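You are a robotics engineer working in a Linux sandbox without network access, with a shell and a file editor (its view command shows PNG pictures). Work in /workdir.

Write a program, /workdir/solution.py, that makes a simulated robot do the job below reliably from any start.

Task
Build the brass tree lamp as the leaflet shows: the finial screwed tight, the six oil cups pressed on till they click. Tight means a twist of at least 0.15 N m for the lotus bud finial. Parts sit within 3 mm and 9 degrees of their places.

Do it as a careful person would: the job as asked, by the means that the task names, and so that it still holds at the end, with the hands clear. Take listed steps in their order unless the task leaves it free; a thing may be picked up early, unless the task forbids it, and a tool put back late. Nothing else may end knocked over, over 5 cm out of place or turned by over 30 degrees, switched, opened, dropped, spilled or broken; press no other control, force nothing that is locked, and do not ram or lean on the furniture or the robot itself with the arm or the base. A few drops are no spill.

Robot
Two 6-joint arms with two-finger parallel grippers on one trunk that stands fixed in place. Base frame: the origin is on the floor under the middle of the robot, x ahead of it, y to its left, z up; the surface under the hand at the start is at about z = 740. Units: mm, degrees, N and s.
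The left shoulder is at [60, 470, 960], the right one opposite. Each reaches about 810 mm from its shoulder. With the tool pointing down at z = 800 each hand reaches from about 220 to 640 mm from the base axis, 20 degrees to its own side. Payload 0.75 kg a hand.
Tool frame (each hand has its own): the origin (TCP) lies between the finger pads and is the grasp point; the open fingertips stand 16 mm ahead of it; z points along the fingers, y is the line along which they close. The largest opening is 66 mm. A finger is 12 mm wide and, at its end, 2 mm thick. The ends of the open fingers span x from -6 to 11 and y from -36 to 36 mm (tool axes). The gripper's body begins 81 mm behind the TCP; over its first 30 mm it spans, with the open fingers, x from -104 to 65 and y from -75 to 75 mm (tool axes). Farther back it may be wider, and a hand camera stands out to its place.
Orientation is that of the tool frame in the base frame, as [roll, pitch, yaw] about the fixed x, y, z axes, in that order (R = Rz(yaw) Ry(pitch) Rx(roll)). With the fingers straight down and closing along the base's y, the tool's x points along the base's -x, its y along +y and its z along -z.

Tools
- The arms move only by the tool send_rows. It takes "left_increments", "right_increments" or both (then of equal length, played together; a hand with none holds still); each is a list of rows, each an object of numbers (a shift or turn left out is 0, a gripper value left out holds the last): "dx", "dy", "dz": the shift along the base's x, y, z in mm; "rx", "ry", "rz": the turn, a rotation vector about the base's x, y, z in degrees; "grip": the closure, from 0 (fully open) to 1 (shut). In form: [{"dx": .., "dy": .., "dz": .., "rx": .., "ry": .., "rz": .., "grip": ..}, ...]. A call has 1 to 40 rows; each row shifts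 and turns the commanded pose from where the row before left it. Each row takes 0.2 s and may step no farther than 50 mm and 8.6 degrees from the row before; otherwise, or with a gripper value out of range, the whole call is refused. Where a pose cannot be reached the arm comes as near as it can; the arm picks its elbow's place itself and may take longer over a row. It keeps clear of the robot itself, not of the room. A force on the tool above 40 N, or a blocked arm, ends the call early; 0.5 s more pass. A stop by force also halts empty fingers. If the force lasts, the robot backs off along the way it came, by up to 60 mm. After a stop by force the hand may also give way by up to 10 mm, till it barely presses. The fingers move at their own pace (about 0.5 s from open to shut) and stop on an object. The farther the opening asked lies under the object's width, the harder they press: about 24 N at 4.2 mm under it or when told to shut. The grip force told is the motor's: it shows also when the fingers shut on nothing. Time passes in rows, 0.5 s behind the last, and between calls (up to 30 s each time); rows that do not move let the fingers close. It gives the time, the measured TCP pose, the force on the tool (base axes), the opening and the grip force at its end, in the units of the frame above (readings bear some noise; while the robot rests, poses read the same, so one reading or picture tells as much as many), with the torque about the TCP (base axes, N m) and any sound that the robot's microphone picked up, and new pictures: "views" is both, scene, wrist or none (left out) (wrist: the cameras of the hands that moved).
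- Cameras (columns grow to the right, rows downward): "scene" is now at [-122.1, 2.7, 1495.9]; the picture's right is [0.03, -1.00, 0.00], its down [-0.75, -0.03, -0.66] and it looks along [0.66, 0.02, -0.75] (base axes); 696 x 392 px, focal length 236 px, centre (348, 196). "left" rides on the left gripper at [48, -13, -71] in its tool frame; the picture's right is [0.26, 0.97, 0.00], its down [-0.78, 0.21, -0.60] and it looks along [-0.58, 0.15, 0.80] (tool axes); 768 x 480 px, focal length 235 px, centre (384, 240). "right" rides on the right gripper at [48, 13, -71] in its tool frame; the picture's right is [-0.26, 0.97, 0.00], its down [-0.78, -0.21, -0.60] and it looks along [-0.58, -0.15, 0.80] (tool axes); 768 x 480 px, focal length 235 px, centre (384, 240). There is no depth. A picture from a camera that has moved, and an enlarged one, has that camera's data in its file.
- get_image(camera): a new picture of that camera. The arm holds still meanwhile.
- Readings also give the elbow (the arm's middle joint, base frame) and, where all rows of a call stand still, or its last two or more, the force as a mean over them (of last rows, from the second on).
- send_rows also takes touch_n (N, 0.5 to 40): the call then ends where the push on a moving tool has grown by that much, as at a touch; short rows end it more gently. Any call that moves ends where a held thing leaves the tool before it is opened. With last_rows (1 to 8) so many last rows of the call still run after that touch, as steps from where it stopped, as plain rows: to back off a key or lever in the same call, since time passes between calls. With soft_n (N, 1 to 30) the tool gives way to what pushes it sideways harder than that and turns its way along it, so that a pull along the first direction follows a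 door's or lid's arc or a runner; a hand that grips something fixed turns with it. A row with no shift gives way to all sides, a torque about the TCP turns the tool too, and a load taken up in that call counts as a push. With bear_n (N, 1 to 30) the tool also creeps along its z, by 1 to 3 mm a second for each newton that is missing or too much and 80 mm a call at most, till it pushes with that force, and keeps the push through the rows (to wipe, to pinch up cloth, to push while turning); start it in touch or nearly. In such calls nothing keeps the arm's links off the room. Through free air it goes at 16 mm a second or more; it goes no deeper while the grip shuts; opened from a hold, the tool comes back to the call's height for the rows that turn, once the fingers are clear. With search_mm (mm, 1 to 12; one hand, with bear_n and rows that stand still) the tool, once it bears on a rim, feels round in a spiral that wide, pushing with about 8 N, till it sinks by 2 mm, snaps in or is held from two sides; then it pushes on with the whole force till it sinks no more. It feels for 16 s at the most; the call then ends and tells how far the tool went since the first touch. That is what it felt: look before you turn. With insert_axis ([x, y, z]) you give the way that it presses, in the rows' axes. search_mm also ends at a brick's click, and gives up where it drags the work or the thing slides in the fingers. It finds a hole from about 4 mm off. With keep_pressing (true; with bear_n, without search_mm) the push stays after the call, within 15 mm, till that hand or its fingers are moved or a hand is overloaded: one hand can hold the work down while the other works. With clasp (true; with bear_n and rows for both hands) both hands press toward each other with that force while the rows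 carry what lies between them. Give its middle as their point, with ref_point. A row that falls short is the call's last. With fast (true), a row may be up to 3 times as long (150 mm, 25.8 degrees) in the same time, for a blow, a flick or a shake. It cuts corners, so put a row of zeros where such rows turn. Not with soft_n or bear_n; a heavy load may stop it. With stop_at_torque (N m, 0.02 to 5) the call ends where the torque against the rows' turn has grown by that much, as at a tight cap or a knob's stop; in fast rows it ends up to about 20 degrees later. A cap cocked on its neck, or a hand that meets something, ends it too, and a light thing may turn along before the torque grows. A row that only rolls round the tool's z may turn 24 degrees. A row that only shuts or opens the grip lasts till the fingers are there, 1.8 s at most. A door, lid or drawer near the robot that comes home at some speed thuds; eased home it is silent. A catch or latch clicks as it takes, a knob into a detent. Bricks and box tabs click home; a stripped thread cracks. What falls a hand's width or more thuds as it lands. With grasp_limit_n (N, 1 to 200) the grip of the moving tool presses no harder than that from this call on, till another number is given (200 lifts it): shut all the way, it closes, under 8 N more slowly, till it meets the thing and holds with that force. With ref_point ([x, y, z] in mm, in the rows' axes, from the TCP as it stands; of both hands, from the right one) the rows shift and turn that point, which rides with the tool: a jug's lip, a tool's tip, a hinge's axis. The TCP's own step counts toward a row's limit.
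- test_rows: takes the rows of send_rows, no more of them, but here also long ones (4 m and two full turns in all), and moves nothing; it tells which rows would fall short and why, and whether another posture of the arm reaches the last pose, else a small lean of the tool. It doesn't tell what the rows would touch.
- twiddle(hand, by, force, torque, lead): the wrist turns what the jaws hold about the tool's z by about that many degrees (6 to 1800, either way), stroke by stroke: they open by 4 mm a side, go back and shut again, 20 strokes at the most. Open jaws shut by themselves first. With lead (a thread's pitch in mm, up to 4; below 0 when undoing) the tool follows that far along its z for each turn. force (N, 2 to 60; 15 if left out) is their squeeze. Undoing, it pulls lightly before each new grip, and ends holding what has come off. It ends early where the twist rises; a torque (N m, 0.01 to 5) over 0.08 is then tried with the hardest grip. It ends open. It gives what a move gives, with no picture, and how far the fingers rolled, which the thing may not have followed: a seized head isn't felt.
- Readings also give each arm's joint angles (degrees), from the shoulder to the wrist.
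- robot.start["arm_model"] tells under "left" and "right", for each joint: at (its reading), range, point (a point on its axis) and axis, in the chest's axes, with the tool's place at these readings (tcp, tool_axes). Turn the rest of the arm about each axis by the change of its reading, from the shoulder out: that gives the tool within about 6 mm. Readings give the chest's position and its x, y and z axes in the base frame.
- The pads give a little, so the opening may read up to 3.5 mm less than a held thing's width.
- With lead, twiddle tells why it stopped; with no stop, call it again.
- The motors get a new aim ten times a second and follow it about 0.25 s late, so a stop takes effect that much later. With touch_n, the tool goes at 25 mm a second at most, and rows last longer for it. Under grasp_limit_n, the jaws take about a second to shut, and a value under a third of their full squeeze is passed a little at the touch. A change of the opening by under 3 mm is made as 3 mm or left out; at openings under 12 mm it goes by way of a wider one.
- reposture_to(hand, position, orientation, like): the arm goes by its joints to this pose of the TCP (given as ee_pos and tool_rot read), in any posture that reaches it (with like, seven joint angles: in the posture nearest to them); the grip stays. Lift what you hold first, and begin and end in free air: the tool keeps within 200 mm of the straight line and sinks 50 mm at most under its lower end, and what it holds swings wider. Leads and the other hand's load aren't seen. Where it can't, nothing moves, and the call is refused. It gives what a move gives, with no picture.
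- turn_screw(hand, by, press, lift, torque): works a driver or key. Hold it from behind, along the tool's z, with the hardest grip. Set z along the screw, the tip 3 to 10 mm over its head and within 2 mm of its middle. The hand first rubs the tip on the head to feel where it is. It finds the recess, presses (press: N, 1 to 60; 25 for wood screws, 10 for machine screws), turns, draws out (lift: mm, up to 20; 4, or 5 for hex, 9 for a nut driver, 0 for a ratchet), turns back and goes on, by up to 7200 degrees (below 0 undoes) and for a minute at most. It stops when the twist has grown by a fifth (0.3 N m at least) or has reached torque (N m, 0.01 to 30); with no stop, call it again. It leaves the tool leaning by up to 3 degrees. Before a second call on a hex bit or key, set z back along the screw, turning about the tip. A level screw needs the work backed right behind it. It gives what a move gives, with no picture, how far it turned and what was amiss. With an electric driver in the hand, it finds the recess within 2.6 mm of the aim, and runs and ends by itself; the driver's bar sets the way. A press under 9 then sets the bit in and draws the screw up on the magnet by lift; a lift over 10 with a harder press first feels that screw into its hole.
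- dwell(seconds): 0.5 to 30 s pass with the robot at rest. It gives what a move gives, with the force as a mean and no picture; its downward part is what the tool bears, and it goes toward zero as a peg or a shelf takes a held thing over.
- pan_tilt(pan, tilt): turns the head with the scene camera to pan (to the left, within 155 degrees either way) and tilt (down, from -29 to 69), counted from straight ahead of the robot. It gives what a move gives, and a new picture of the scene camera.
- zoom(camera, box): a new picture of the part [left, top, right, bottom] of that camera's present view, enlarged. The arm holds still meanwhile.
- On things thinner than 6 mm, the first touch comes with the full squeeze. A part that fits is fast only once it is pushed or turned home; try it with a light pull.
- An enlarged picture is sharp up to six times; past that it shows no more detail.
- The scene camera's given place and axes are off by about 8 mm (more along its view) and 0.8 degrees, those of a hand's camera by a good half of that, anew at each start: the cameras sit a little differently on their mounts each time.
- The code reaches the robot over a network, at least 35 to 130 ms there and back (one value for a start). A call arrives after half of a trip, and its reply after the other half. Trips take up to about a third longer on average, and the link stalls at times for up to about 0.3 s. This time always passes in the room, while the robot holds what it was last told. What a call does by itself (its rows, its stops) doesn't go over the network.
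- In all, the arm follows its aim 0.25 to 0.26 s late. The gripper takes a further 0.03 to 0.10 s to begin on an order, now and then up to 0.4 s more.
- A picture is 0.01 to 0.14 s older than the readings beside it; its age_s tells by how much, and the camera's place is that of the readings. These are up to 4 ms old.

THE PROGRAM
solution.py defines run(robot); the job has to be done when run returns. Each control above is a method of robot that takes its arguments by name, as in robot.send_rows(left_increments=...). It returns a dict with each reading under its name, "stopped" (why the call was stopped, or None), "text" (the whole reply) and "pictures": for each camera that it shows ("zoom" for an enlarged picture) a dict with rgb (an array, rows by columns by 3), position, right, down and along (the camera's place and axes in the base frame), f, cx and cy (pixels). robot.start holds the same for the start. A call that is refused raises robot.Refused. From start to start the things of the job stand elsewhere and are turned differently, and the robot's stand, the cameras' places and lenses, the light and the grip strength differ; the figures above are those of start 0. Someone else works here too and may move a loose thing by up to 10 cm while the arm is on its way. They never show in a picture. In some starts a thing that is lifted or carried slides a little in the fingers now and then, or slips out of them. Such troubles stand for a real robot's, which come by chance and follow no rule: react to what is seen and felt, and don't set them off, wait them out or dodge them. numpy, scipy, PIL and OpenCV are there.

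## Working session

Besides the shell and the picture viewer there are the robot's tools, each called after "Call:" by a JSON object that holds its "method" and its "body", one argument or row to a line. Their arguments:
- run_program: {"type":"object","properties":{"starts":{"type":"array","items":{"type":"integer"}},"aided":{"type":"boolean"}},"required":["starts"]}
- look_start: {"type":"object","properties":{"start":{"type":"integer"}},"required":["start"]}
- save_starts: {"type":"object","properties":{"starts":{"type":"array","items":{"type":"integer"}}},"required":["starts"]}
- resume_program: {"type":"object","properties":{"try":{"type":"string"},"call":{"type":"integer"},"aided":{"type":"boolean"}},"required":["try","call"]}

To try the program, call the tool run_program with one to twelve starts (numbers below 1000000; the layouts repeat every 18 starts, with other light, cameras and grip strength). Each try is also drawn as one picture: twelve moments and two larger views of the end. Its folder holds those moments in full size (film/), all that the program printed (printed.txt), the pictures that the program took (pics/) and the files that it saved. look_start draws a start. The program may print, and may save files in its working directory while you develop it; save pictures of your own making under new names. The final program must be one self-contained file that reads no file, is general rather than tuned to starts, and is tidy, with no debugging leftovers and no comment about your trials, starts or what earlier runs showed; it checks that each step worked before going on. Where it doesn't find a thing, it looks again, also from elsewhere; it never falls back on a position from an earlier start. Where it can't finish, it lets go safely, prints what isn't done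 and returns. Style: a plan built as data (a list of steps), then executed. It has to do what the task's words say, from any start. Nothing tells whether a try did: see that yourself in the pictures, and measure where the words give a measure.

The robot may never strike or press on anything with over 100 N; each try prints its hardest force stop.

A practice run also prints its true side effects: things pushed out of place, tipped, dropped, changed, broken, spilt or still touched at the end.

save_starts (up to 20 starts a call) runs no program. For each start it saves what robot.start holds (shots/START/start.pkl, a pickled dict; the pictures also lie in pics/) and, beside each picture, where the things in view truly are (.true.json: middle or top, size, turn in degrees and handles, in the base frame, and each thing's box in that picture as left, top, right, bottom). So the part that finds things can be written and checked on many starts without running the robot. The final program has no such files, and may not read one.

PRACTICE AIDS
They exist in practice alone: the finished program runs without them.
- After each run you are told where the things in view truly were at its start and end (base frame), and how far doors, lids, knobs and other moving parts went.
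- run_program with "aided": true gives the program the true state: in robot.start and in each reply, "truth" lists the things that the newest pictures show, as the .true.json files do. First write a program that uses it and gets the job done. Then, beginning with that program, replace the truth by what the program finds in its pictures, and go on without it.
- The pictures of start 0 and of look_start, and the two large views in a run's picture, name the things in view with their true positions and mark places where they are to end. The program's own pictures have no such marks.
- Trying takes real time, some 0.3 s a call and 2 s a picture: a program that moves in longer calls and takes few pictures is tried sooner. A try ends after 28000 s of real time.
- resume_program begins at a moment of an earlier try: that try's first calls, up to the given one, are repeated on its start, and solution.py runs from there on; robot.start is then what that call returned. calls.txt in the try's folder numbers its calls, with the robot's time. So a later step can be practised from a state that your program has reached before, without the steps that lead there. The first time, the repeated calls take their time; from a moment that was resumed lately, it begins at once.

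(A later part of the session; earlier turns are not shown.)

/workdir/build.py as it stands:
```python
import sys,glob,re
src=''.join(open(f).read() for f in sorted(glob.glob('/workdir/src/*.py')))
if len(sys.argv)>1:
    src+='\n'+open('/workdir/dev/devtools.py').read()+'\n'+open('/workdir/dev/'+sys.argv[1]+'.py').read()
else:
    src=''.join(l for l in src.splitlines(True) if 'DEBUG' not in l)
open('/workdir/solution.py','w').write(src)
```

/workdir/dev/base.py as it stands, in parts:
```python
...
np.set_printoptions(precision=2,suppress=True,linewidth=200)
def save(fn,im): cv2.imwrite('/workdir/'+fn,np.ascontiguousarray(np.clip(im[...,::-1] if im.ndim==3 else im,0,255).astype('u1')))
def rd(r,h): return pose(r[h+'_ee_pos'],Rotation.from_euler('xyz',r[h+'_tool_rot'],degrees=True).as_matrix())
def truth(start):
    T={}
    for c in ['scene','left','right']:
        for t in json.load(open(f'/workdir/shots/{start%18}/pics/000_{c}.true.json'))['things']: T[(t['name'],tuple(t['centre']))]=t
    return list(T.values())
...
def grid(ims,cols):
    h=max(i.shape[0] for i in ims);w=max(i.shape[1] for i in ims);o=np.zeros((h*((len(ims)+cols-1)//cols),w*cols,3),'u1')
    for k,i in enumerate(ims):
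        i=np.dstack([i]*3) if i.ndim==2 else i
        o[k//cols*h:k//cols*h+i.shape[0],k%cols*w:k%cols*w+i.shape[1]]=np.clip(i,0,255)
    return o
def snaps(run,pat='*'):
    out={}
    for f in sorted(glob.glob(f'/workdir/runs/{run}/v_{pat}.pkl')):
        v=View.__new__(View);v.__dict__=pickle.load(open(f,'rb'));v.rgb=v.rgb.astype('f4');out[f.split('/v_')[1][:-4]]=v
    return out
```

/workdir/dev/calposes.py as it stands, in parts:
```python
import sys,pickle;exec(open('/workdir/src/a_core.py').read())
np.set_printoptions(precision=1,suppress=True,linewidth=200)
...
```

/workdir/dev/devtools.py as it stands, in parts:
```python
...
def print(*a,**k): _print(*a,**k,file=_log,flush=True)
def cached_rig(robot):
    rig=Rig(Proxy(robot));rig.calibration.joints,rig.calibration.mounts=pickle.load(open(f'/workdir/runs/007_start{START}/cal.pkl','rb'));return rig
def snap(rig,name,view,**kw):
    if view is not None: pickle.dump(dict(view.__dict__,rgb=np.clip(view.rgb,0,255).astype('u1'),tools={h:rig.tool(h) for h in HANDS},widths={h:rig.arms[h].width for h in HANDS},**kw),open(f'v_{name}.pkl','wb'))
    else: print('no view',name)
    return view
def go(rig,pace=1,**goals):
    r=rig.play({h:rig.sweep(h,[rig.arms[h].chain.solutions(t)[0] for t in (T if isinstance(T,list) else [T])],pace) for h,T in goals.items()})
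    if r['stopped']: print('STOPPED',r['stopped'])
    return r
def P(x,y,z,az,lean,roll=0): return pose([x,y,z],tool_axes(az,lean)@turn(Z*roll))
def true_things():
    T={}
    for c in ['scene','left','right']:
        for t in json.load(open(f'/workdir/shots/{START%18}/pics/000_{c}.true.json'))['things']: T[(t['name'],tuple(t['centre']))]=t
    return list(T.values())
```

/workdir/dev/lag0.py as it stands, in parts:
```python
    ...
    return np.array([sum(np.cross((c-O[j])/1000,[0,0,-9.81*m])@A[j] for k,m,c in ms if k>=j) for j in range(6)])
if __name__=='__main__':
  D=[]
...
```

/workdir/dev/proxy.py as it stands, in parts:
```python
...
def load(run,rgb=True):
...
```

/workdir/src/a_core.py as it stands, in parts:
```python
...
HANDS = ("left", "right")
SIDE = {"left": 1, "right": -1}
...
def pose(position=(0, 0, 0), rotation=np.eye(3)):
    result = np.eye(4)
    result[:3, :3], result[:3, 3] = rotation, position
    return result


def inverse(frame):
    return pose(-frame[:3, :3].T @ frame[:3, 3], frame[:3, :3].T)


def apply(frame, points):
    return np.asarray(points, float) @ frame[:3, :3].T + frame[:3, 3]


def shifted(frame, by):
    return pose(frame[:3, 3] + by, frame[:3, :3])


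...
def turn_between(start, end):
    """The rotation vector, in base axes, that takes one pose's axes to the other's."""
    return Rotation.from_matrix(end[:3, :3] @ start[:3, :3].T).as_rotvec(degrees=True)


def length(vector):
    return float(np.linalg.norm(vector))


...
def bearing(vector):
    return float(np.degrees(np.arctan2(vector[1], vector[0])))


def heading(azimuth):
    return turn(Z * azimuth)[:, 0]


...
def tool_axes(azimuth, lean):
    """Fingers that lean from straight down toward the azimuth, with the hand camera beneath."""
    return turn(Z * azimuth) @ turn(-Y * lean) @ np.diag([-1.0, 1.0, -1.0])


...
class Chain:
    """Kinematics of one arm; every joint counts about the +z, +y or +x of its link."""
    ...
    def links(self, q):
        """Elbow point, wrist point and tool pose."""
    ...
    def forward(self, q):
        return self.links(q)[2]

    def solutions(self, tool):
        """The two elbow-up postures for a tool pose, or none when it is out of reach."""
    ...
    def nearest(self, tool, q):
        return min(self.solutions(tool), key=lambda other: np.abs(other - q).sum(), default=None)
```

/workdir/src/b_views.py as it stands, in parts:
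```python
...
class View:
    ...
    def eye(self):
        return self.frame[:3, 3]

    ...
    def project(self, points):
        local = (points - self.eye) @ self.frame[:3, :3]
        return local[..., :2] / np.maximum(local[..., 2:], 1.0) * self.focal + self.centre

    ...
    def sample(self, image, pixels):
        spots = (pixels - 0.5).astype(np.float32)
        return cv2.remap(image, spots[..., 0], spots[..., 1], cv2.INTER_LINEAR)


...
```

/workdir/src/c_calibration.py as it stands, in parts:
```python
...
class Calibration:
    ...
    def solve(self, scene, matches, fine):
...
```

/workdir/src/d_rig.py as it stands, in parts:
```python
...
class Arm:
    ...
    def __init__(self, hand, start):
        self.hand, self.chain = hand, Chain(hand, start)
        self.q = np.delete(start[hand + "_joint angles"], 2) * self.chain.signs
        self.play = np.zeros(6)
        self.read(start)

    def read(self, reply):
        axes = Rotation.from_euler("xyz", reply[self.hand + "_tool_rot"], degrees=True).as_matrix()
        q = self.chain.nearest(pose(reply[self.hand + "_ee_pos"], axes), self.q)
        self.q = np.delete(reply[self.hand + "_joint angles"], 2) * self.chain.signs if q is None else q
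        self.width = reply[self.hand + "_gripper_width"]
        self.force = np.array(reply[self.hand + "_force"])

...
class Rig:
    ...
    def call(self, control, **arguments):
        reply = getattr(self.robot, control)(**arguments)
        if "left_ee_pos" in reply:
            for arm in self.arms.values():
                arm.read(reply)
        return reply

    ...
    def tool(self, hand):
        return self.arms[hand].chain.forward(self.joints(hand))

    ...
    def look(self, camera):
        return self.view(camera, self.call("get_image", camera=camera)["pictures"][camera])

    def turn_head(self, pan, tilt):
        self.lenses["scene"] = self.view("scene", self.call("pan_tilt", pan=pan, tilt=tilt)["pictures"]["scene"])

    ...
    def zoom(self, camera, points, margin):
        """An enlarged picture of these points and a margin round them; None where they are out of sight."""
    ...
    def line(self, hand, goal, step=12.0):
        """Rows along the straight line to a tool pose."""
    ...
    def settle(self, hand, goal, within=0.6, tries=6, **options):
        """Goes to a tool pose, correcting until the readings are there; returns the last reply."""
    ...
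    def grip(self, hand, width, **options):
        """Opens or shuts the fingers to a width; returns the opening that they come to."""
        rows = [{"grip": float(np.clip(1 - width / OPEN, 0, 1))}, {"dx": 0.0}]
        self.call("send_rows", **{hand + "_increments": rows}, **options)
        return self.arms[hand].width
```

Call:
{"method": "run_program", "body": {
  "starts": [5]
}}

```text
start 5: the program ran to its end; ended at 124 s after 122 calls; force stops 0; side effects: none; picture: runs/010_start5/film.png
truly, at the start (base frame, mm): tree lamp foot middle [529.0, 3.0, 864.0], turned -111.0 degrees; brass drip plate middle [590.0, -155.0, 758.0], turned -90.0 degrees; brass spacer bead middle [579.0, 367.0, 762.0], turned 76.0 degrees; long cross arm middle [510.0, 145.0, 761.0], turned 0.0 degrees; brass spacer bead middle [454.0, 306.0, 762.0], turned -139.0 degrees; middle cross arm middle [525.0, 215.0, 761.0], turned 0.0 degrees; brass spacer bead middle [497.0, 360.0, 762.0], turned -101.0 degrees; short cross arm middle [605.0, 294.0, 761.0], turned 179.0 degrees; brass spacer bead middle [349.0, 269.0, 762.0], turned 77.0 degrees; brass top bowl middle [584.0, -285.0, 757.0], turned 18.0 degrees; lotus bud finial middle [584.0, -368.0, 762.0], turned -72.0 degrees; brass oil cup middle [416.0, -393.0, 755.0], turned 0.0 degrees; brass oil cup middle [466.0, -262.0, 762.0], turned 42.0 degrees; brass oil cup middle [473.0, -402.0, 754.0], turned -101.0 degrees; brass oil cup middle [468.0, -189.0, 762.0], turned -30.0 degrees; brass oil cup middle [389.0, -17.0, 762.0], turned -154.0 degrees
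truly, at the end (base frame, mm): tree lamp foot middle [529.0, 3.0, 864.0], turned -111.0 degrees; brass drip plate middle [590.0, -155.0, 758.0], turned -90.0 degrees; brass spacer bead middle [579.0, 367.0, 762.0], turned 76.0 degrees; long cross arm middle [510.0, 145.0, 761.0], turned 0.0 degrees; brass spacer bead middle [454.0, 306.0, 762.0], turned -139.0 degrees; middle cross arm middle [525.0, 215.0, 761.0], turned 0.0 degrees; brass spacer bead middle [497.0, 360.0, 762.0], turned -101.0 degrees; short cross arm middle [605.0, 294.0, 761.0], turned 179.0 degrees; brass spacer bead middle [349.0, 269.0, 762.0], turned 77.0 degrees; brass top bowl middle [584.0, -285.0, 757.0], turned 18.0 degrees; lotus bud finial middle [584.0, -368.0, 762.0], turned -72.0 degrees; brass oil cup middle [416.0, -393.0, 755.0], turned 0.0 degrees; brass oil cup middle [466.0, -262.0, 762.0], turned 42.0 degrees; brass oil cup middle [473.0, -402.0, 754.0], turned -101.0 degrees; brass oil cup middle [468.0, -189.0, 762.0], turned -30.0 degrees; brass oil cup middle [389.0, -17.0, 762.0], turned -154.0 degrees
```

```bash
cd /workdir/dev && cat > lag1.py <<'E'
from base import *
D=np.load('/workdir/runs/010_start5/D.npy');im=np.full((600,1500,3),255,'u1')
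for h in range(2):
    print(D[0,h,:6],(D[:,h,6:12]-D[:,h,12:]).std(0))
    for j in range(6):
        c,q=D[:,h,j],D[:,h,6+j]
        def res(x):
            b,creep,off,soft=x;out=[]
            for k in range(1,len(c)):
                s=c[k]+off-q[k-1];m=s-np.clip(s,-b,b);m+=creep*(s-m);m+=soft*(c[k]-c[k-1]);out.append(q[k]-q[k-1]-m)
            return np.array(out)
        r=least_squares(res,[.3,.05,np.mean(q-c),0]);print(h,j,r.x,[round(x.std(),3) for x in np.array_split(r.fun,3)])
        for k in range(1,len(c)):
            cv2.circle(im,(int(125+250*j+(c[k]+r.x[2]-q[k-1])*[200,60,100,150,150,150][j]),int(150+300*h-(q[k]-q[k-1])*[200,60,100,150,150,150][j]*1.5)),2,[(255,0,0),(0,150,0),(0,0,255)][k//40],-1)
save('m.png',im)
E
python3 lag1.py
```

```text
[-14.57  -4.27 117.47 -54.57  49.2   88.99] [0.04 0.04 0.04 0.06 0.05 0.06]
0 0 [ 0.21  0.25 -0.09  0.01] [np.float64(0.065), np.float64(0.062), np.float64(0.053)]
0 1 [ 0.95  0.05  0.94 -0.02] [np.float64(0.067), np.float64(0.062), np.float64(0.072)]
0 2 [ 0.45  0.13  0.07 -0.03] [np.float64(0.083), np.float64(0.065), np.float64(0.059)]
0 3 [ 0.42  0.61 -0.14  0.05] [np.float64(0.196), np.float64(0.195), np.float64(0.177)]
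0 4 [ 0.37  0.28  0.08 -0.  ] [np.float64(0.085), np.float64(0.13), np.float64(0.145)]
0 5 [ 0.97  0.6  -0.01  0.1 ] [np.float64(0.291), np.float64(0.205), np.float64(0.209)]
[ 49.77  10.41 125.18 -75.26  42.55 119.92] [0.04 0.04 0.05 0.08 0.06 0.07]
1 0 [ 0.27  0.23 -0.06  0.13] [np.float64(0.045), np.float64(0.053), np.float64(0.072)]
1 1 [ 0.96  0.03  0.73 -0.02] [np.float64(0.063), np.float64(0.041), np.float64(0.044)]
1 2 [ 0.38  0.15  0.6  -0.06] [np.float64(0.102), np.float64(0.106), np.float64(0.086)]
1 3 [ 0.34  0.65 -0.61 -0.29] [np.float64(0.226), np.float64(0.25), np.float64(0.22)]
1 4 [ 0.41  0.33 -0.52 -0.02] [np.float64(0.09), np.float64(0.078), np.float64(0.118)]
1 5 [ 0.27  0.46  0.57 -0.04] [np.float64(0.29), np.float64(0.317), np.float64(0.224)]
```

View /workdir/m.png

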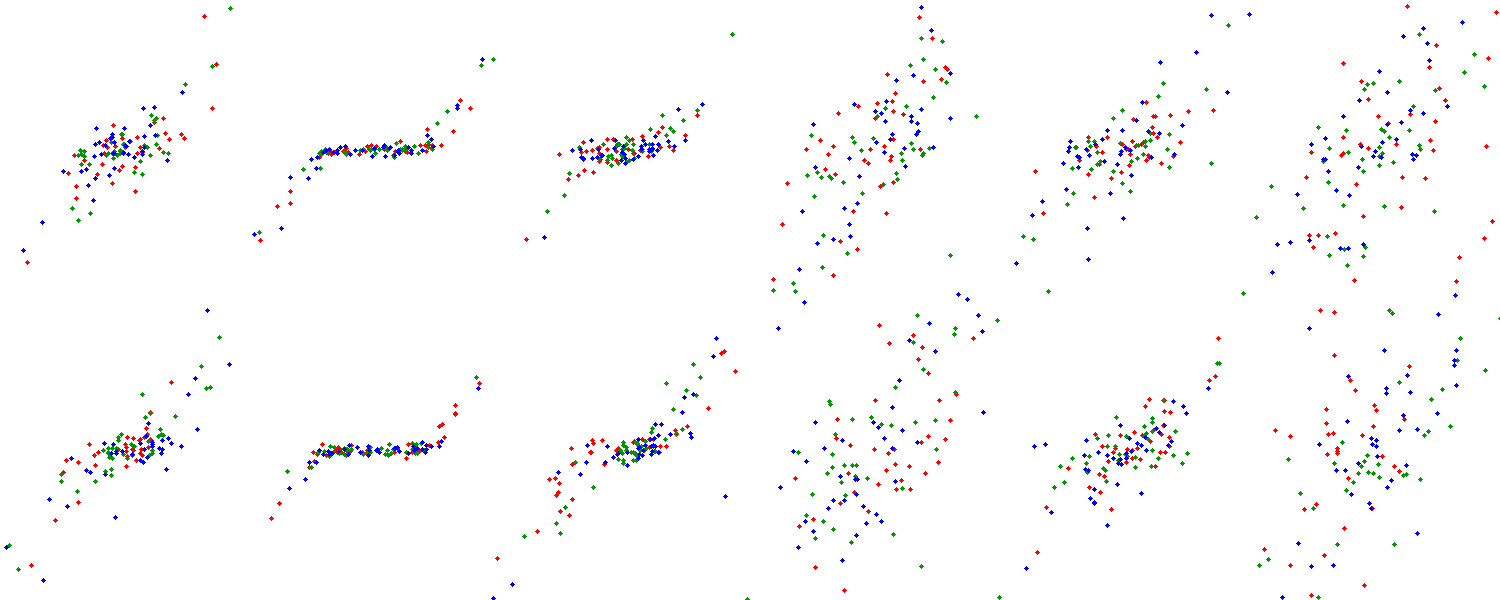

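```bash
cd /workdir
cat > dev/exp3.py <<'E'
def run(robot):
    rig=cached_rig(robot);T=true_things()
    def shot(h,name,c,r): snap(rig,name,rig.zoom(h,np.array([c],float),r),c=np.array(c,float))
    go(rig,left=P(280,480,1080,0,0),right=P(280,-480,1080,0,0))
    go(rig,left=[P(450,500,950,-90,60),P(520,470,790,-75,82)],right=[P(450,-520,950,90,60),P(520,-500,790,100,82)])
    shot('left','short_s',[605,294,761],50);shot('left','bead_s',[579,367,762],20);shot('left','bead2_s',[497,360,762],20)
    shot('right','cup_s',[473,-402,754],22);shot('right','cuplying_s',[416,-393,755],25)
    go(rig,left=P(600,450,790,-90,82),right=P(560,-470,790,75,82))
    shot('left','short2_s',[605,294,761],50);shot('left','shorthub_s',[605,294,761],16);shot('left','shortend_s',[658,293,761],16);shot('right','finial_s',[584,-368,762],25);shot('right','bowl_s',[584,-285,757],26)
    go(rig,left=[P(450,500,950,-90,60),P(350,250,1000,-50,60),P(430,90,985,-45,85)],right=[P(450,-520,950,90,60),P(350,-250,950,30,60),P(440,-110,830,-5,80)])
    shot('left','tip_s',[529,3,965],20);shot('right','plate_s',[590,-155,758],42)
    go(rig,left=P(430,150,1000,-45,40),right=P(420,-80,830,50,80));shot('right','foot_s',[529,3,770],48);shot('left','tip2',[529,3,965],20)
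    go(rig,left=P(520,330,850,0,-10),right=[P(400,-200,950,30,40),P(590,-340,850,0,-10)])
    shot('left','bead_t',[497,360,762],18);shot('left','middle_t',[525,215,761],60);shot('right','finial_t',[584,-368,762],25);shot('right','bowl_t',[584,-285,757],38)
    go(rig,left=P(530,180,850,20,-10),right=P(600,-160,860,-10,-5))
    shot('left','long_t',[510,145,761],80);shot('left','hub_t',[525,215,761],18);shot('right','plate_t',[590,-155,758],60)
    go(rig,left=P(350,300,950,0,0),right=P(490,-260,850,0,-10));shot('right','cup_t',[466,-262,762],22)
    go(rig,right=[P(450,-450,900,0,0),P(430,-400,850,0,-10)]);shot('right','cuplying_t',[416,-393,755],25)
E
python3 build.py exp3
```

```text
(no output)
```

Call:
{"method": "run_program", "body": {
  "starts": [5]
}}

```text
start 5: the program crashed; ended at 27 s after 24 calls; force stops 0; side effects: none; picture: runs/011_start5/film.png
truly, at the start (base frame, mm): tree lamp foot middle [529.0, 3.0, 864.0], turned -111.0 degrees; brass drip plate middle [590.0, -155.0, 758.0], turned -90.0 degrees; brass spacer bead middle [579.0, 367.0, 762.0], turned 76.0 degrees; long cross arm middle [510.0, 145.0, 761.0], turned 0.0 degrees; brass spacer bead middle [454.0, 306.0, 762.0], turned -139.0 degrees; middle cross arm middle [525.0, 215.0, 761.0], turned 0.0 degrees; brass spacer bead middle [497.0, 360.0, 762.0], turned -101.0 degrees; short cross arm middle [605.0, 294.0, 761.0], turned 179.0 degrees; brass spacer bead middle [349.0, 269.0, 762.0], turned 77.0 degrees; brass top bowl middle [584.0, -285.0, 757.0], turned 18.0 degrees; lotus bud finial middle [584.0, -368.0, 762.0], turned -72.0 degrees; brass oil cup middle [416.0, -393.0, 755.0], turned 0.0 degrees; brass oil cup middle [466.0, -262.0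, 762.0], turned 42.0 degrees; brass oil cup middle [473.0, -402.0, 754.0], turned -101.0 degrees; brass oil cup middle [468.0, -189.0, 762.0], turned -30.0 degrees; brass oil cup middle [389.0, -17.0, 762.0], turned -154.0 degrees
truly, at the end (base frame, mm): tree lamp foot middle [529.0, 3.0, 864.0], turned -111.0 degrees; brass drip plate middle [590.0, -155.0, 758.0], turned -90.0 degrees; brass spacer bead middle [579.0, 367.0, 762.0], turned 76.0 degrees; long cross arm middle [510.0, 145.0, 761.0], turned 0.0 degrees; brass spacer bead middle [454.0, 306.0, 762.0], turned -139.0 degrees; middle cross arm middle [525.0, 215.0, 761.0], turned 0.0 degrees; brass spacer bead middle [497.0, 360.0, 762.0], turned -101.0 degrees; short cross arm middle [605.0, 294.0, 761.0], turned 179.0 degrees; brass spacer bead middle [349.0, 269.0, 762.0], turned 77.0 degrees; brass top bowl middle [584.0, -285.0, 757.0], turned 18.0 degrees; lotus bud finial middle [584.0, -368.0, 762.0], turned -72.0 degrees; brass oil cup middle [416.0, -393.0, 755.0], turned 0.0 degrees; brass oil cup middle [466.0, -262.0, 762.0], turned 42.0 degrees; brass oil cup middle [473.0, -402.0, 754.0], turned -101.0 degrees; brass oil cup middle [468.0, -189.0, 762.0], turned -30.0 degrees; brass oil cup middle [389.0, -17.0, 762.0], turned -154.0 degrees
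Traceback (most recent call last):
  File "solution.py", line 582, in run
    go(rig,left=P(530,180,850,20,-10),right=P(600,-160,860,-10,-5))
    ~~^^^^^^^^^^^^^^^^^^^^^^^^^^^^^^^^^^^^^^^^^^^^^^^^^^^^^^^^^^^^^
  File "solution.py", line 558, in go
    r=rig.play({h:rig.sweep(h,[rig.arms[h].chain.solutions(t)[0] for t in (T if isinstance(T,list) else [T])],pace) for h,T in goals.items()})
                               ~~~~~~~~~~~~~~~~~~~~~~~~~~~~~~^^^
IndexError: list index out of range
```

```bash
cd /workdir && cat runs/011_start5/log.txt | cut -c1-100; cd dev; cat > t3.py <<'E'
from base import *
S=snaps('011_start5')
ims=[]
for k,v in S.items():
    im=cv2.resize(np.clip((v.rgb/255)**.8*255,0,255).astype('u1'),(384,240),interpolation=cv2.INTER_AREA);cv2.putText(im,k,(5,15),0,.5,(255,255,255));ims.append(im)
save('m.png',grid(ims,4))
E
python3 t3.py
```

```text
no view bead_t
```

View /workdir/m.png

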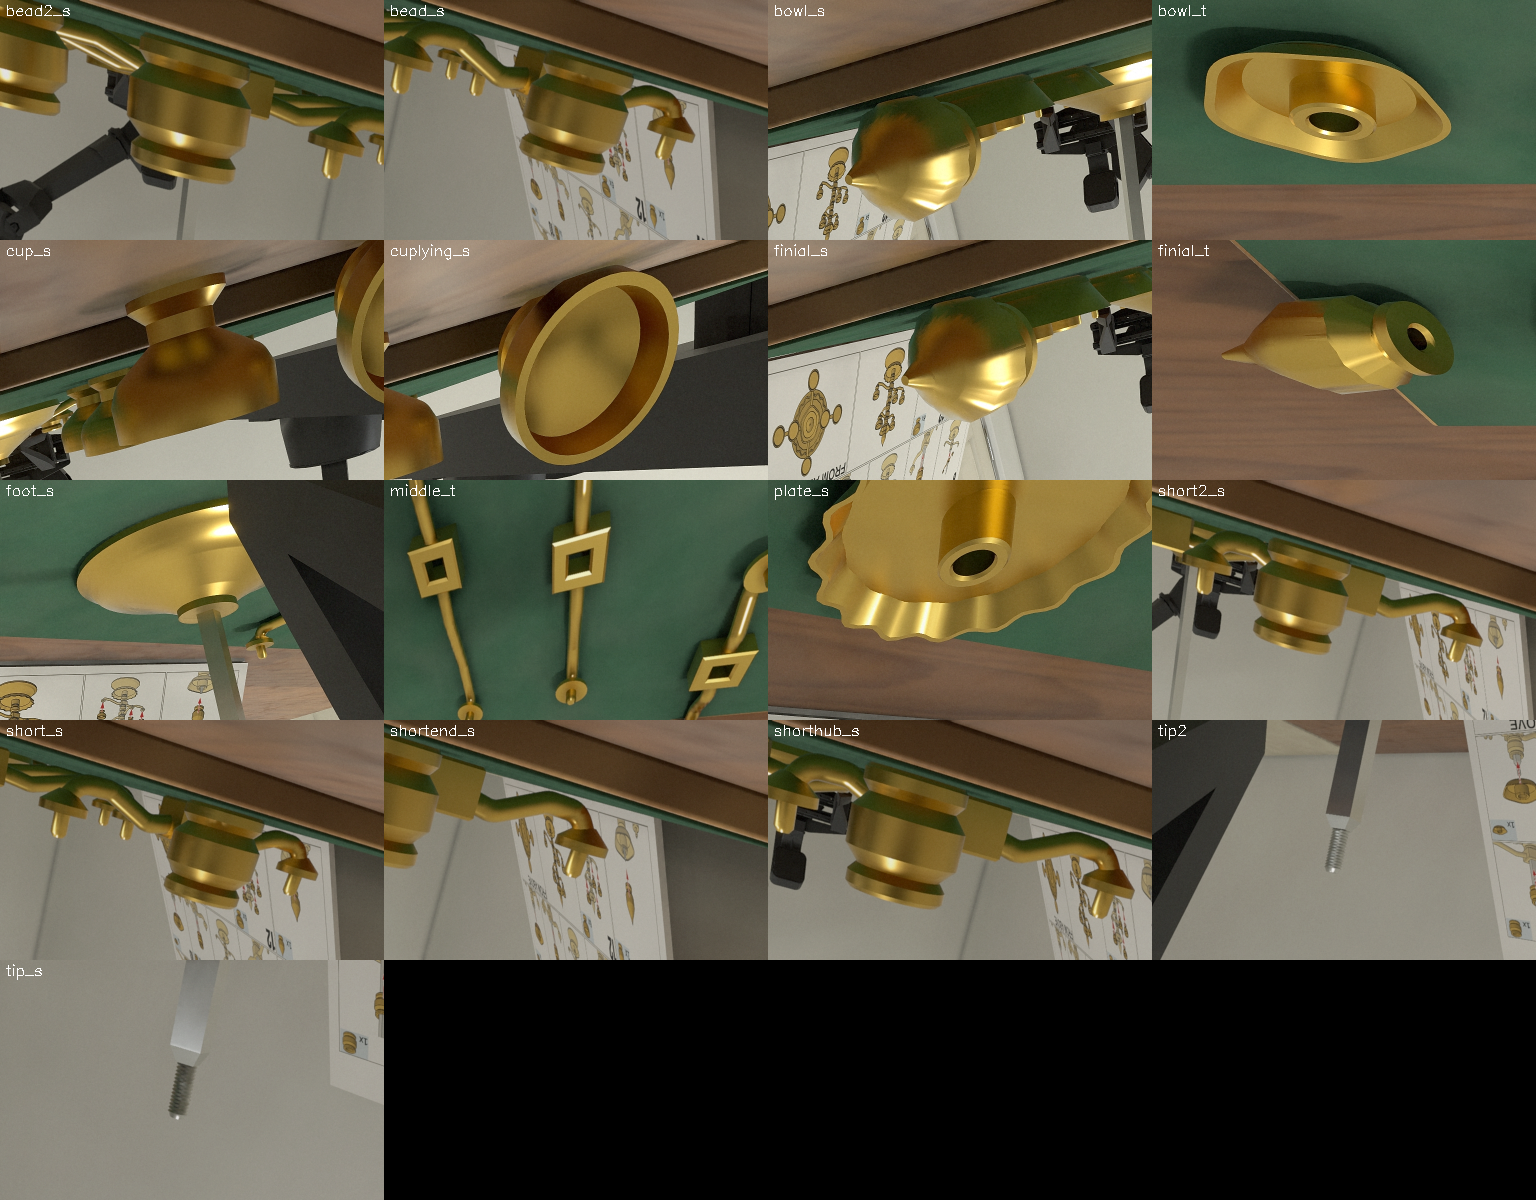

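```bash
cd /workdir/dev; cat > t3.py <<'E'
from base import *
S=snaps('011_start5')
def rect(v,o,ex,ey,xr,yr,s,g=5):
    a,b=np.meshgrid(np.arange(*xr,s),np.arange(yr[1],yr[0],-s));pts=np.array(o)+a[...,None]*ex+b[...,None]*ey
    im=np.clip((v.sample(v.rgb,v.project(pts))/255)**.75*255,0,255).astype('u1').copy();ov=im.copy()
    for k in range(int(np.ceil(xr[0]/g))*g,xr[1],g): x=int((k-xr[0])/s);cv2.line(ov,(x,0),(x,999),(255,0,0) if k else (0,255,255));cv2.putText(im,str(k),(x+1,10),0,.33,(255,255,255))
    for k in range(int(np.ceil(yr[0]/g))*g,yr[1],g): y=int((yr[1]-k)/s);cv2.line(ov,(0,y),(1999,y),(255,0,0) if k else (0,255,255));cv2.putText(im,str(k),(1,y-1),0,.33,(255,255,255))
    return cv2.addWeighted(im,.6,ov,.4,0)
def side(k,o,xr,yr,s,ex=None,g=5):
    v=S[k];d=np.array(o)-v.eye;print(k,np.degrees(np.arctan2(-d[2]-13,np.hypot(*d[:2]))).round(1),length(d).round())
    return rect(v,o,heading(bearing(d)-90) if ex is None else ex,Z,xr,yr,s,g)
if __name__=='__main__':
  save('m.png',grid([side('bead2_s',[497,360,749],(-20,20),(-5,35),.08),side('cup_s',[473,-402,740],(-20,20),(-5,35),.08),side('tip_s',[529,3,979],(-20,20),(-35,5),.08),
   side('shortend_s',[605,294,749],(5,70),(-10,55),.13,heading(-1)),side('foot_s',[529,3,749],(-70,70),(-30,110),.28,g=10),rect(S['finial_t'],[584,-368,762.5],heading(-90),heading(0),(-30,30),(-30,30),.12)],3))
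E
python3 t3.py
```

```text
Traceback (most recent call last):
  File "/workdir/dev/t3.py", line 13, in <module>
    save('m.png',grid([side('bead2_s',[497,360,749],(-20,20),(-5,35),.08),side('cup_s',[473,-402,740],(-20,20),(-5,35),.08),side('tip_s',[529,3,979],(-20,20),(-35,5),.08),
                       ~~~~^^^^^^^^^^^^^^^^^^^^^^^^^^^^^^^^^^^^^^^^^^^^^^
  File "/workdir/dev/t3.py", line 10, in side
    v=S[k];d=np.array(o)-v.eye;print(k,np.degrees(np.arctan2(-d[2]-13,np.hypot(*d[:2]))).round(1),length(d).round())
                                                                                                  ^^^^^^^^^^^^^^^
AttributeError: 'float' object has no attribute 'round'
```

View /workdir/m.png

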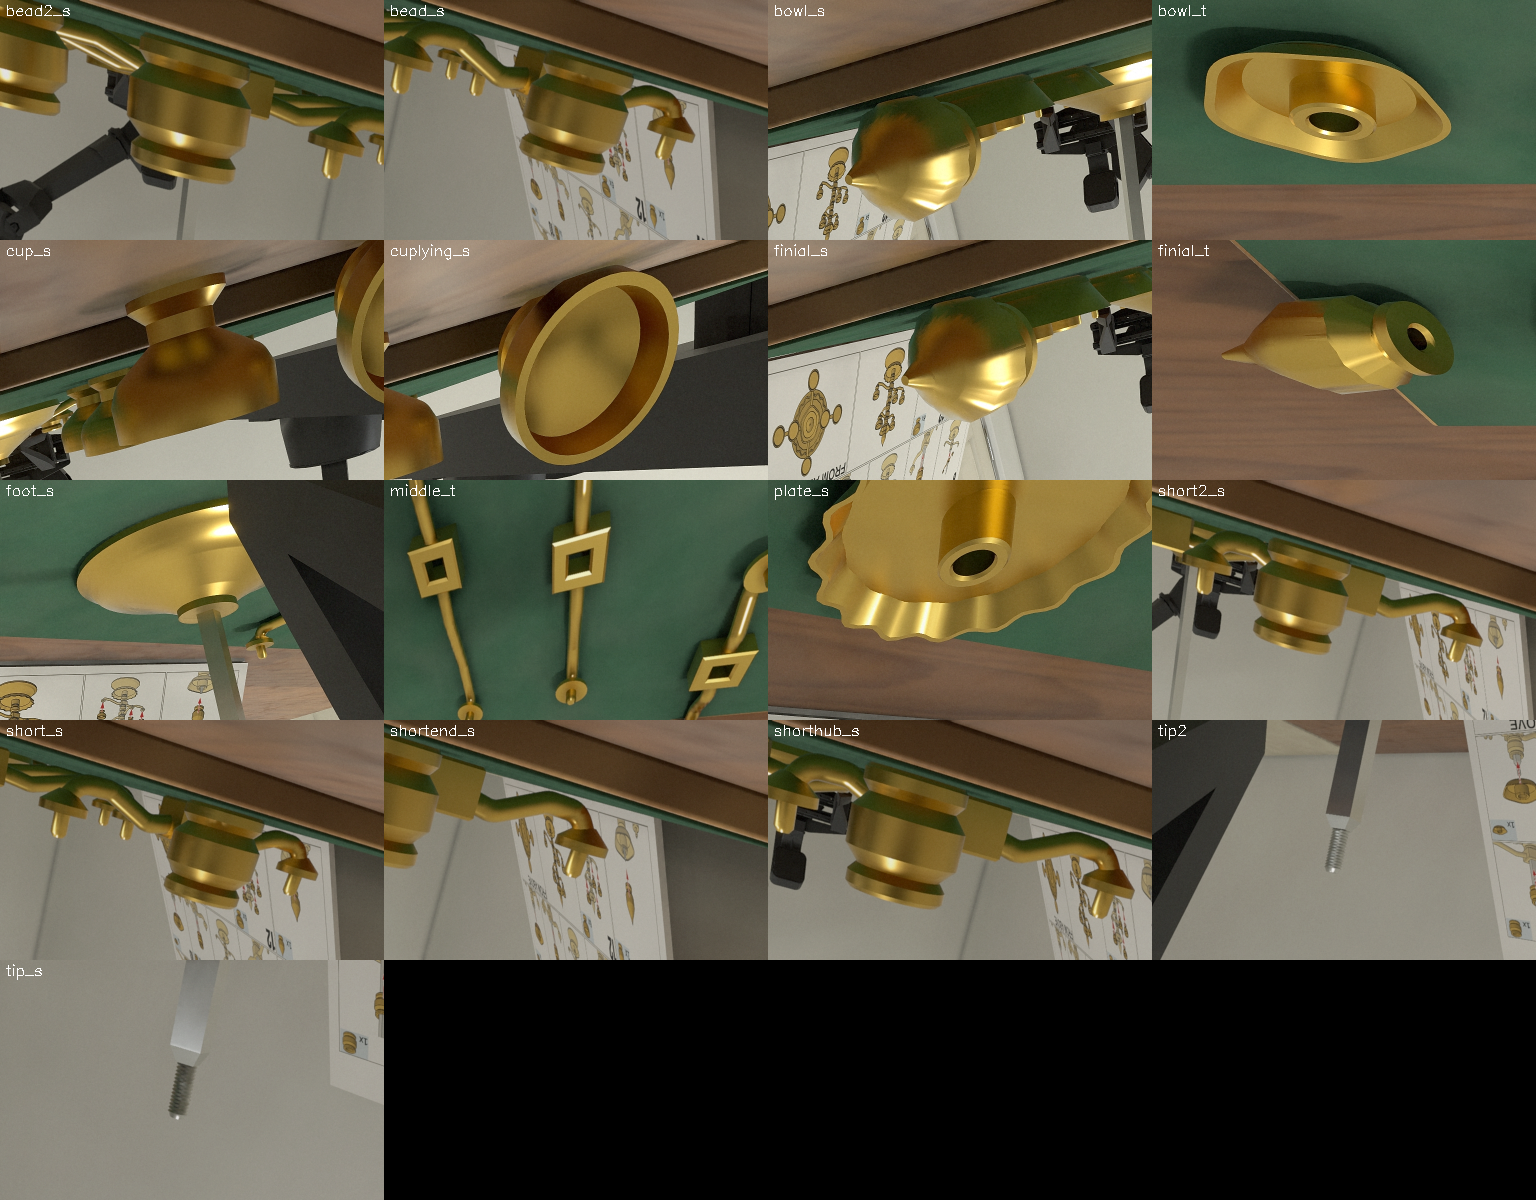

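```bash
cd /workdir/dev; sed -i 's/length(d).round()/round(length(d))/' t3.py; sed -i 's/^def save(fn,im): /import os\nif os.path.exists("\/workdir\/m.png") and "keep" not in sys.argv: os.remove("\/workdir\/m.png")\ndef save(fn,im): /' base.py; python3 t3.py
```

```text
bead2_s -3.3 190
cup_s 0.9 188
tip_s -15.2 218
shortend_s -2.4 259
foot_s 19.3 391
```

View /workdir/m.png

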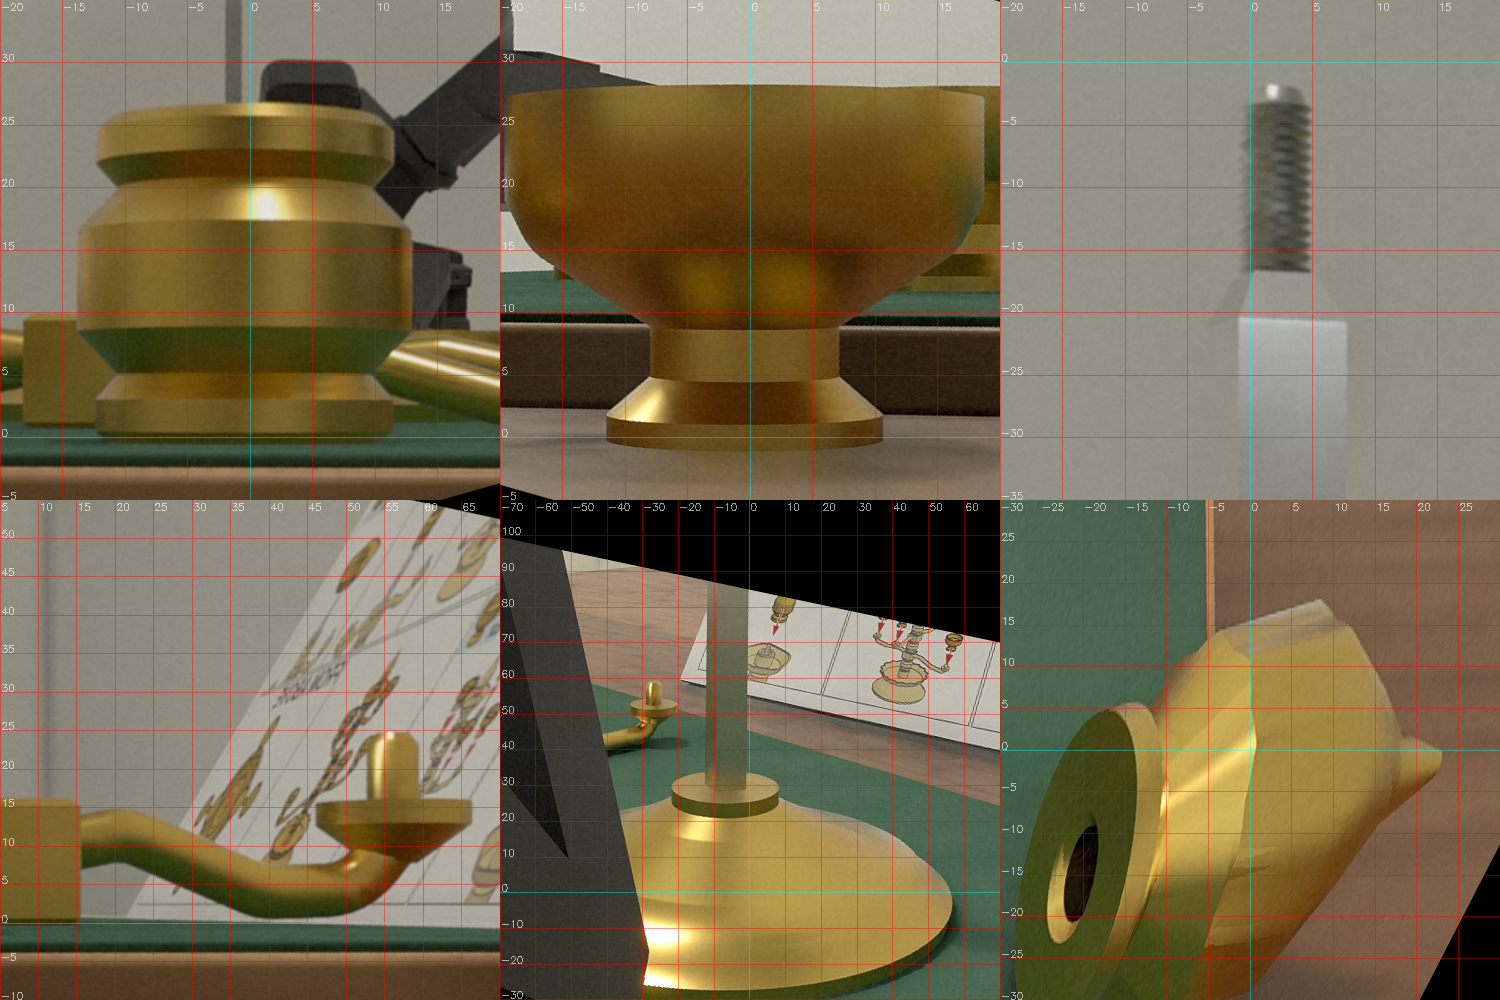

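```bash
cd /workdir/dev; cat > t4.py <<'E'
from base import *
L=load('011_start5',False)
for e in L:
    if e['name']=='send_rows':
        r=e['r'];print(e['n'],len(e['kw']['left_increments']),r['time_s'],r['stopped'],[k[:30] for k in r if 'reach' in k or 'short' in k],*[(r[h+'_ee_pos'],np.delete(r[h+'_joint angles'],2).round().tolist()) for h in HANDS])
from t3 import *
for k in('tip_s','tip2'): print(S[k].q,S[k].eye)
save('m.png',grid([side(k,[529,3,979],(-15,15),(-30,5),.1) for k in('tip_s','tip2')]+[rect(S['middle_t'],[525,215,765],X,Y,(-20,20),(-17,18),.1),rect(S['bowl_t'],[584,-285,765],X,Y,(-40,40),(-35,35),.2),rect(S['plate_s'],[590,-155,767],X,Y,(-20,20),(-17,18),.1),rect(S['plate_s'],[590,-155,761],X,Y,(-60,60),(-60,60),.34,10)],3))
E
python3 t4.py
```

```text
1 15 3.7 None [] ([280.3, 482.5, 1076.8], [-2.0, -26.0, 112.0, -1.0, 94.0, -4.0]) ([280.7, -481.5, 1075.1], [-2.0, -26.0, 112.0, -1.0, 94.0, -0.0])
2 28 9.9 None [] ([515.9, 468.0, 789.2], [-25.0, 57.0, 89.0, 76.0, 88.0, -149.0]) ([515.6, -499.1, 788.9], [-24.0, 70.0, 58.0, 60.0, 110.0, -134.0])
8 7 11.7 None ['left hand out of reach, approa'] ([578.5, 464.0, 790.2], [-21.0, 70.0, 60.0, 74.0, 96.0, -133.0]) ([549.6, -477.0, 791.5], [-24.0, 65.0, 71.0, 73.0, 95.0, -137.0])
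14 40 20.8 None [] ([469.2, 172.6, 976.2], [45.0, 12.0, 127.0, -146.0, 42.0, 142.0]) ([458.4, -412.2, 955.6], [26.0, -3.0, 136.0, -95.0, 38.0, 84.0])
15 18 22.3 None ['left hand out of reach, approa'] ([429.7, 89.0, 978.6], [47.0, 16.0, 124.0, -175.0, 45.0, 172.0]) ([411.5, -305.1, 961.9], [37.0, -10.0, 144.0, -121.0, 27.0, 121.0])
18 19 24.8 None ['right hand out of reach, appro'] ([438.2, 126.5, 981.8], [42.0, 7.0, 110.0, -172.0, -15.0, 167.0]) ([356.6, -226.1, 861.1], [40.0, 4.0, 139.0, -103.0, 1.0, 103.0])
21 17 26.7 None ['right hand out of reach, appro'] ([479.5, 170.6, 937.7], [34.0, 15.0, 100.0, -174.0, -33.0, 174.0]) ([368.8, -188.9, 912.5], [41.0, 0.0, 129.0, -168.0, -12.0, 174.0])
[-47.28  16.49 124.29  -5.32 -45.27   7.71] [364.86 139.64 933.97]
[-41.49   6.72 110.26  -7.58  14.95  12.73] [363.91 183.31 995.1 ]
tip_s -15.2 218
tip2 0.7 245
```

View /workdir/m.png

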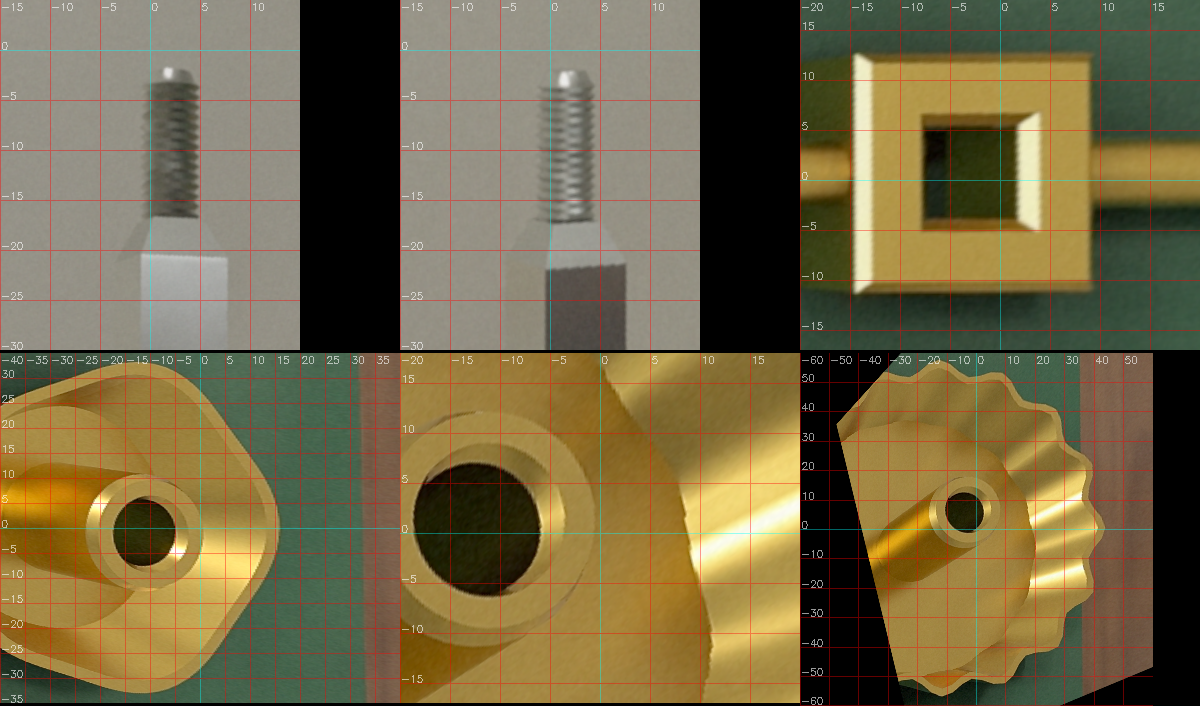

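```bash
cd /workdir
python3 - <<'E'
s=open('/workdir/src/d_rig.py').read()
s=s.replace('''        self.q = np.delete(start[hand + "_joint angles"], 2) * self.chain.signs
        self.play''','''        self.play''')
s=s.replace('''        q = self.chain.nearest(pose(reply[self.hand + "_ee_pos"], axes), self.q)
        self.q = np.delete(reply[self.hand + "_joint angles"], 2) * self.chain.signs if q is None else q
''','''        told = np.delete(reply[self.hand + "_joint angles"], 2) * self.chain.signs
        self.q = self.chain.refined(told, pose(reply[self.hand + "_ee_pos"], axes))
''')
open('/workdir/src/d_rig.py','w').write(s)
s=open('/workdir/src/a_core.py').read()
s=s.rstrip()+'''

    def refined(self, q, tool):
        """Joint readings, with their rounding evened out by the reading of the tool's pose."""
        def miss(joints):
            here = self.forward(joints)
            return np.concatenate([(tool - here)[:3, 3] / 0.1, turn_between(here, tool) / 0.05])

        slopes = np.column_stack([miss(q) - miss(q + 0.01 * one) for one in np.eye(6)]) / 0.01
        return q + np.linalg.solve(slopes.T @ slopes + np.eye(6) / 0.05 ** 2, slopes.T @ miss(q))

    def posture(self, tool):
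        """The joint angles for a tool pose, if they keep off the limits and the wrist's dead point."""
        for q in self.solutions(tool)[:1]:
            if np.all(q > self.low + 8) and np.all(q < self.high - 8) and q[4] > 17 and q[2] > 27:
                return q
        return None
'''
open('/workdir/src/a_core.py','w').write(s)
E
cd dev; python3 - <<'E'
from base import *
r=pickle.load(open('/workdir/shots/5/start.pkl','rb'))
for h in HANDS:
    c=Chain(h,r);print(c.low,c.high)
c=Chain('left',r)
for q2 in (12,15,20,25,27,30,40): print(q2,length(c.links([0,0,q2,0,0,0])[1]-c.shoulder))
for s in range(18):
    t=[t for t in truth(s) if 'foot' in t['name']][0];x,y,_=t['centre'];print(s,x,y,t['yaw'],[round(length([x-60,y-k*470])) for k in(1,-1)])
E
```

```text
[-175. -104.    2. -175. -105. -175.] [175.  70. 178. 175. 126. 175.]
[-175. -104.    2. -175. -105. -175.] [175.  70. 178. 175. 126. 175.]
12 605.9301849235803
15 605.6270588041151
20 604.1997988258419
25 601.6225220927673
27 600.2706325854447
30 597.9001360438036
40 587.0505546459618
0 463.0 141.0 -93.0 [520, 732]
1 518.0 42.0 -91.0 [627, 687]
2 480.0 15.0 -90.0 [619, 642]
3 460.0 28.0 -91.0 [596, 639]
4 478.0 24.0 -90.0 [611, 647]
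5 529.0 3.0 -111.0 [662, 666]
6 478.0 -70.0 -90.0 [683, 579]
7 376.0 115.0 108.0 [475, 665]
8 473.0 13.0 -90.0 [616, 635]
9 431.0 -126.0 81.0 [702, 506]
10 473.0 -44.0 149.0 [659, 593]
11 468.0 33.0 -6.0 [598, 648]
12 484.0 -72.0 94.0 [688, 582]
13 462.0 89.0 -90.0 [554, 689]
14 479.0 -160.0 -89.0 [757, 521]
15 527.0 1.0 -90.0 [662, 663]
16 414.0 34.0 -100.0 [562, 616]
17 530.0 -35.0 -90.0 [690, 640]
```

```bash
cd /workdir && sed -i 's/q\[2\] > 27/q[2] > 32/' src/a_core.py && cat >> dev/devtools.py <<'E'
def tell(rig,*names):
    r=rig.call('get_image',camera='scene');T=r.get('truth') or []
    if isinstance(T,dict): T=T.get('things') or T.get('scene') or T
    out=[t for t in T if any(n in t['name'] for n in names)]
    print('  truth',[(t['name'][-9:],t['centre'],t['yaw'],t['tilt']) for t in out if 'foot' in t['name'] or t['centre'][2]>770]);return out
def brief(r): return {k:v for k,v in r.items() if k not in('pictures','text','truth') and not any(s in k for s in('joint','elbow','chest','head','ee_pos','tool_rot','time_s')) and v is not None}
def qs(rig,h,T): return rig.arms[h].chain.solutions(T)[0].round()
E
cat > dev/exp4.py <<'E'
def run(robot):
    rig=cached_rig(robot);rod=np.array([529,3.,0])
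    go(rig,left=P(280,480,1080,0,0),right=P(280,-480,1080,0,0));rig.turn_head(0,50)
    def pick(h,c,az,lean,w):
        T=P(*c,az,lean);print('pick',h,c,qs(rig,h,T));go(rig,**{h:[shifted(T,Z*120),shifted(T,Z*40)]});rig.grip(h,w);rig.settle(h,shifted(T,Z*25),1.5);rig.settle(h,T,.8)
        print('  width',rig.grip(h,0),(rig.tool(h)-T)[:3,3]);got=rig.tool(h);rig.settle(h,shifted(T,Z*60),3);print('  width',rig.arms[h].width);return got
    def thread(h,name,got,c,az,lean,stop,w):
        off=apply(inverse(got),c);R=tool_axes(az,lean)
        at=lambda z:pose(rod+Z*z-R@off,R)
        print('thread',qs(rig,h,at(985)),qs(rig,h,at(stop)));go(rig,**{h:[shifted(rig.tool(h),Z*200),at(1010)]});rig.settle(h,at(984),.7);tell(rig,'foot',name)
        snap(rig,name+'_own',rig.look(h));snap(rig,name+'_own_z',rig.zoom(h,np.array([rod+Z*985]),35));snap(rig,name+'_scene',rig.zoom('scene',np.array([rod+Z*985]),35))
        for z in [965,950]+list(range(925,int(stop),-30))+[stop]:
            r=rig.settle(h,at(z),1.2,2);print(z,(rig.tool(h)-at(z))[:3,3],rig.arms[h].force,rig.arms[h].width,r['stopped'],r.get('sound'));tell(rig,'foot',name)
        r=rig.call('send_rows',**{h+'_increments':[{'grip':1-w/66},{'dx':0},{'dx':0},{'dx':0}]});print(brief(r));tell(rig,'foot',name)
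        T=rig.tool(h);rig.settle(h,shifted(T,-heading(az)*50+Z*30),3);go(rig,**{h:P(300,350*SIDE[h],1000,0,0)});tell(rig,'foot',name)
    got=pick('right',[590,-155,771],0,55,45);thread('right','plate',got,[590,-155,749],15,55,782,45)
    got=pick('left',[349,269,767],-65,55,45);thread('left','bead',got,[349,269,749],-75,55,900,45)
    got=pick('left',[510,145,766],0,42,42);thread('left','long',got,[510,145,749],-21,42,845,42)
E
python3 build.py exp4
```

```text
(no output)
```

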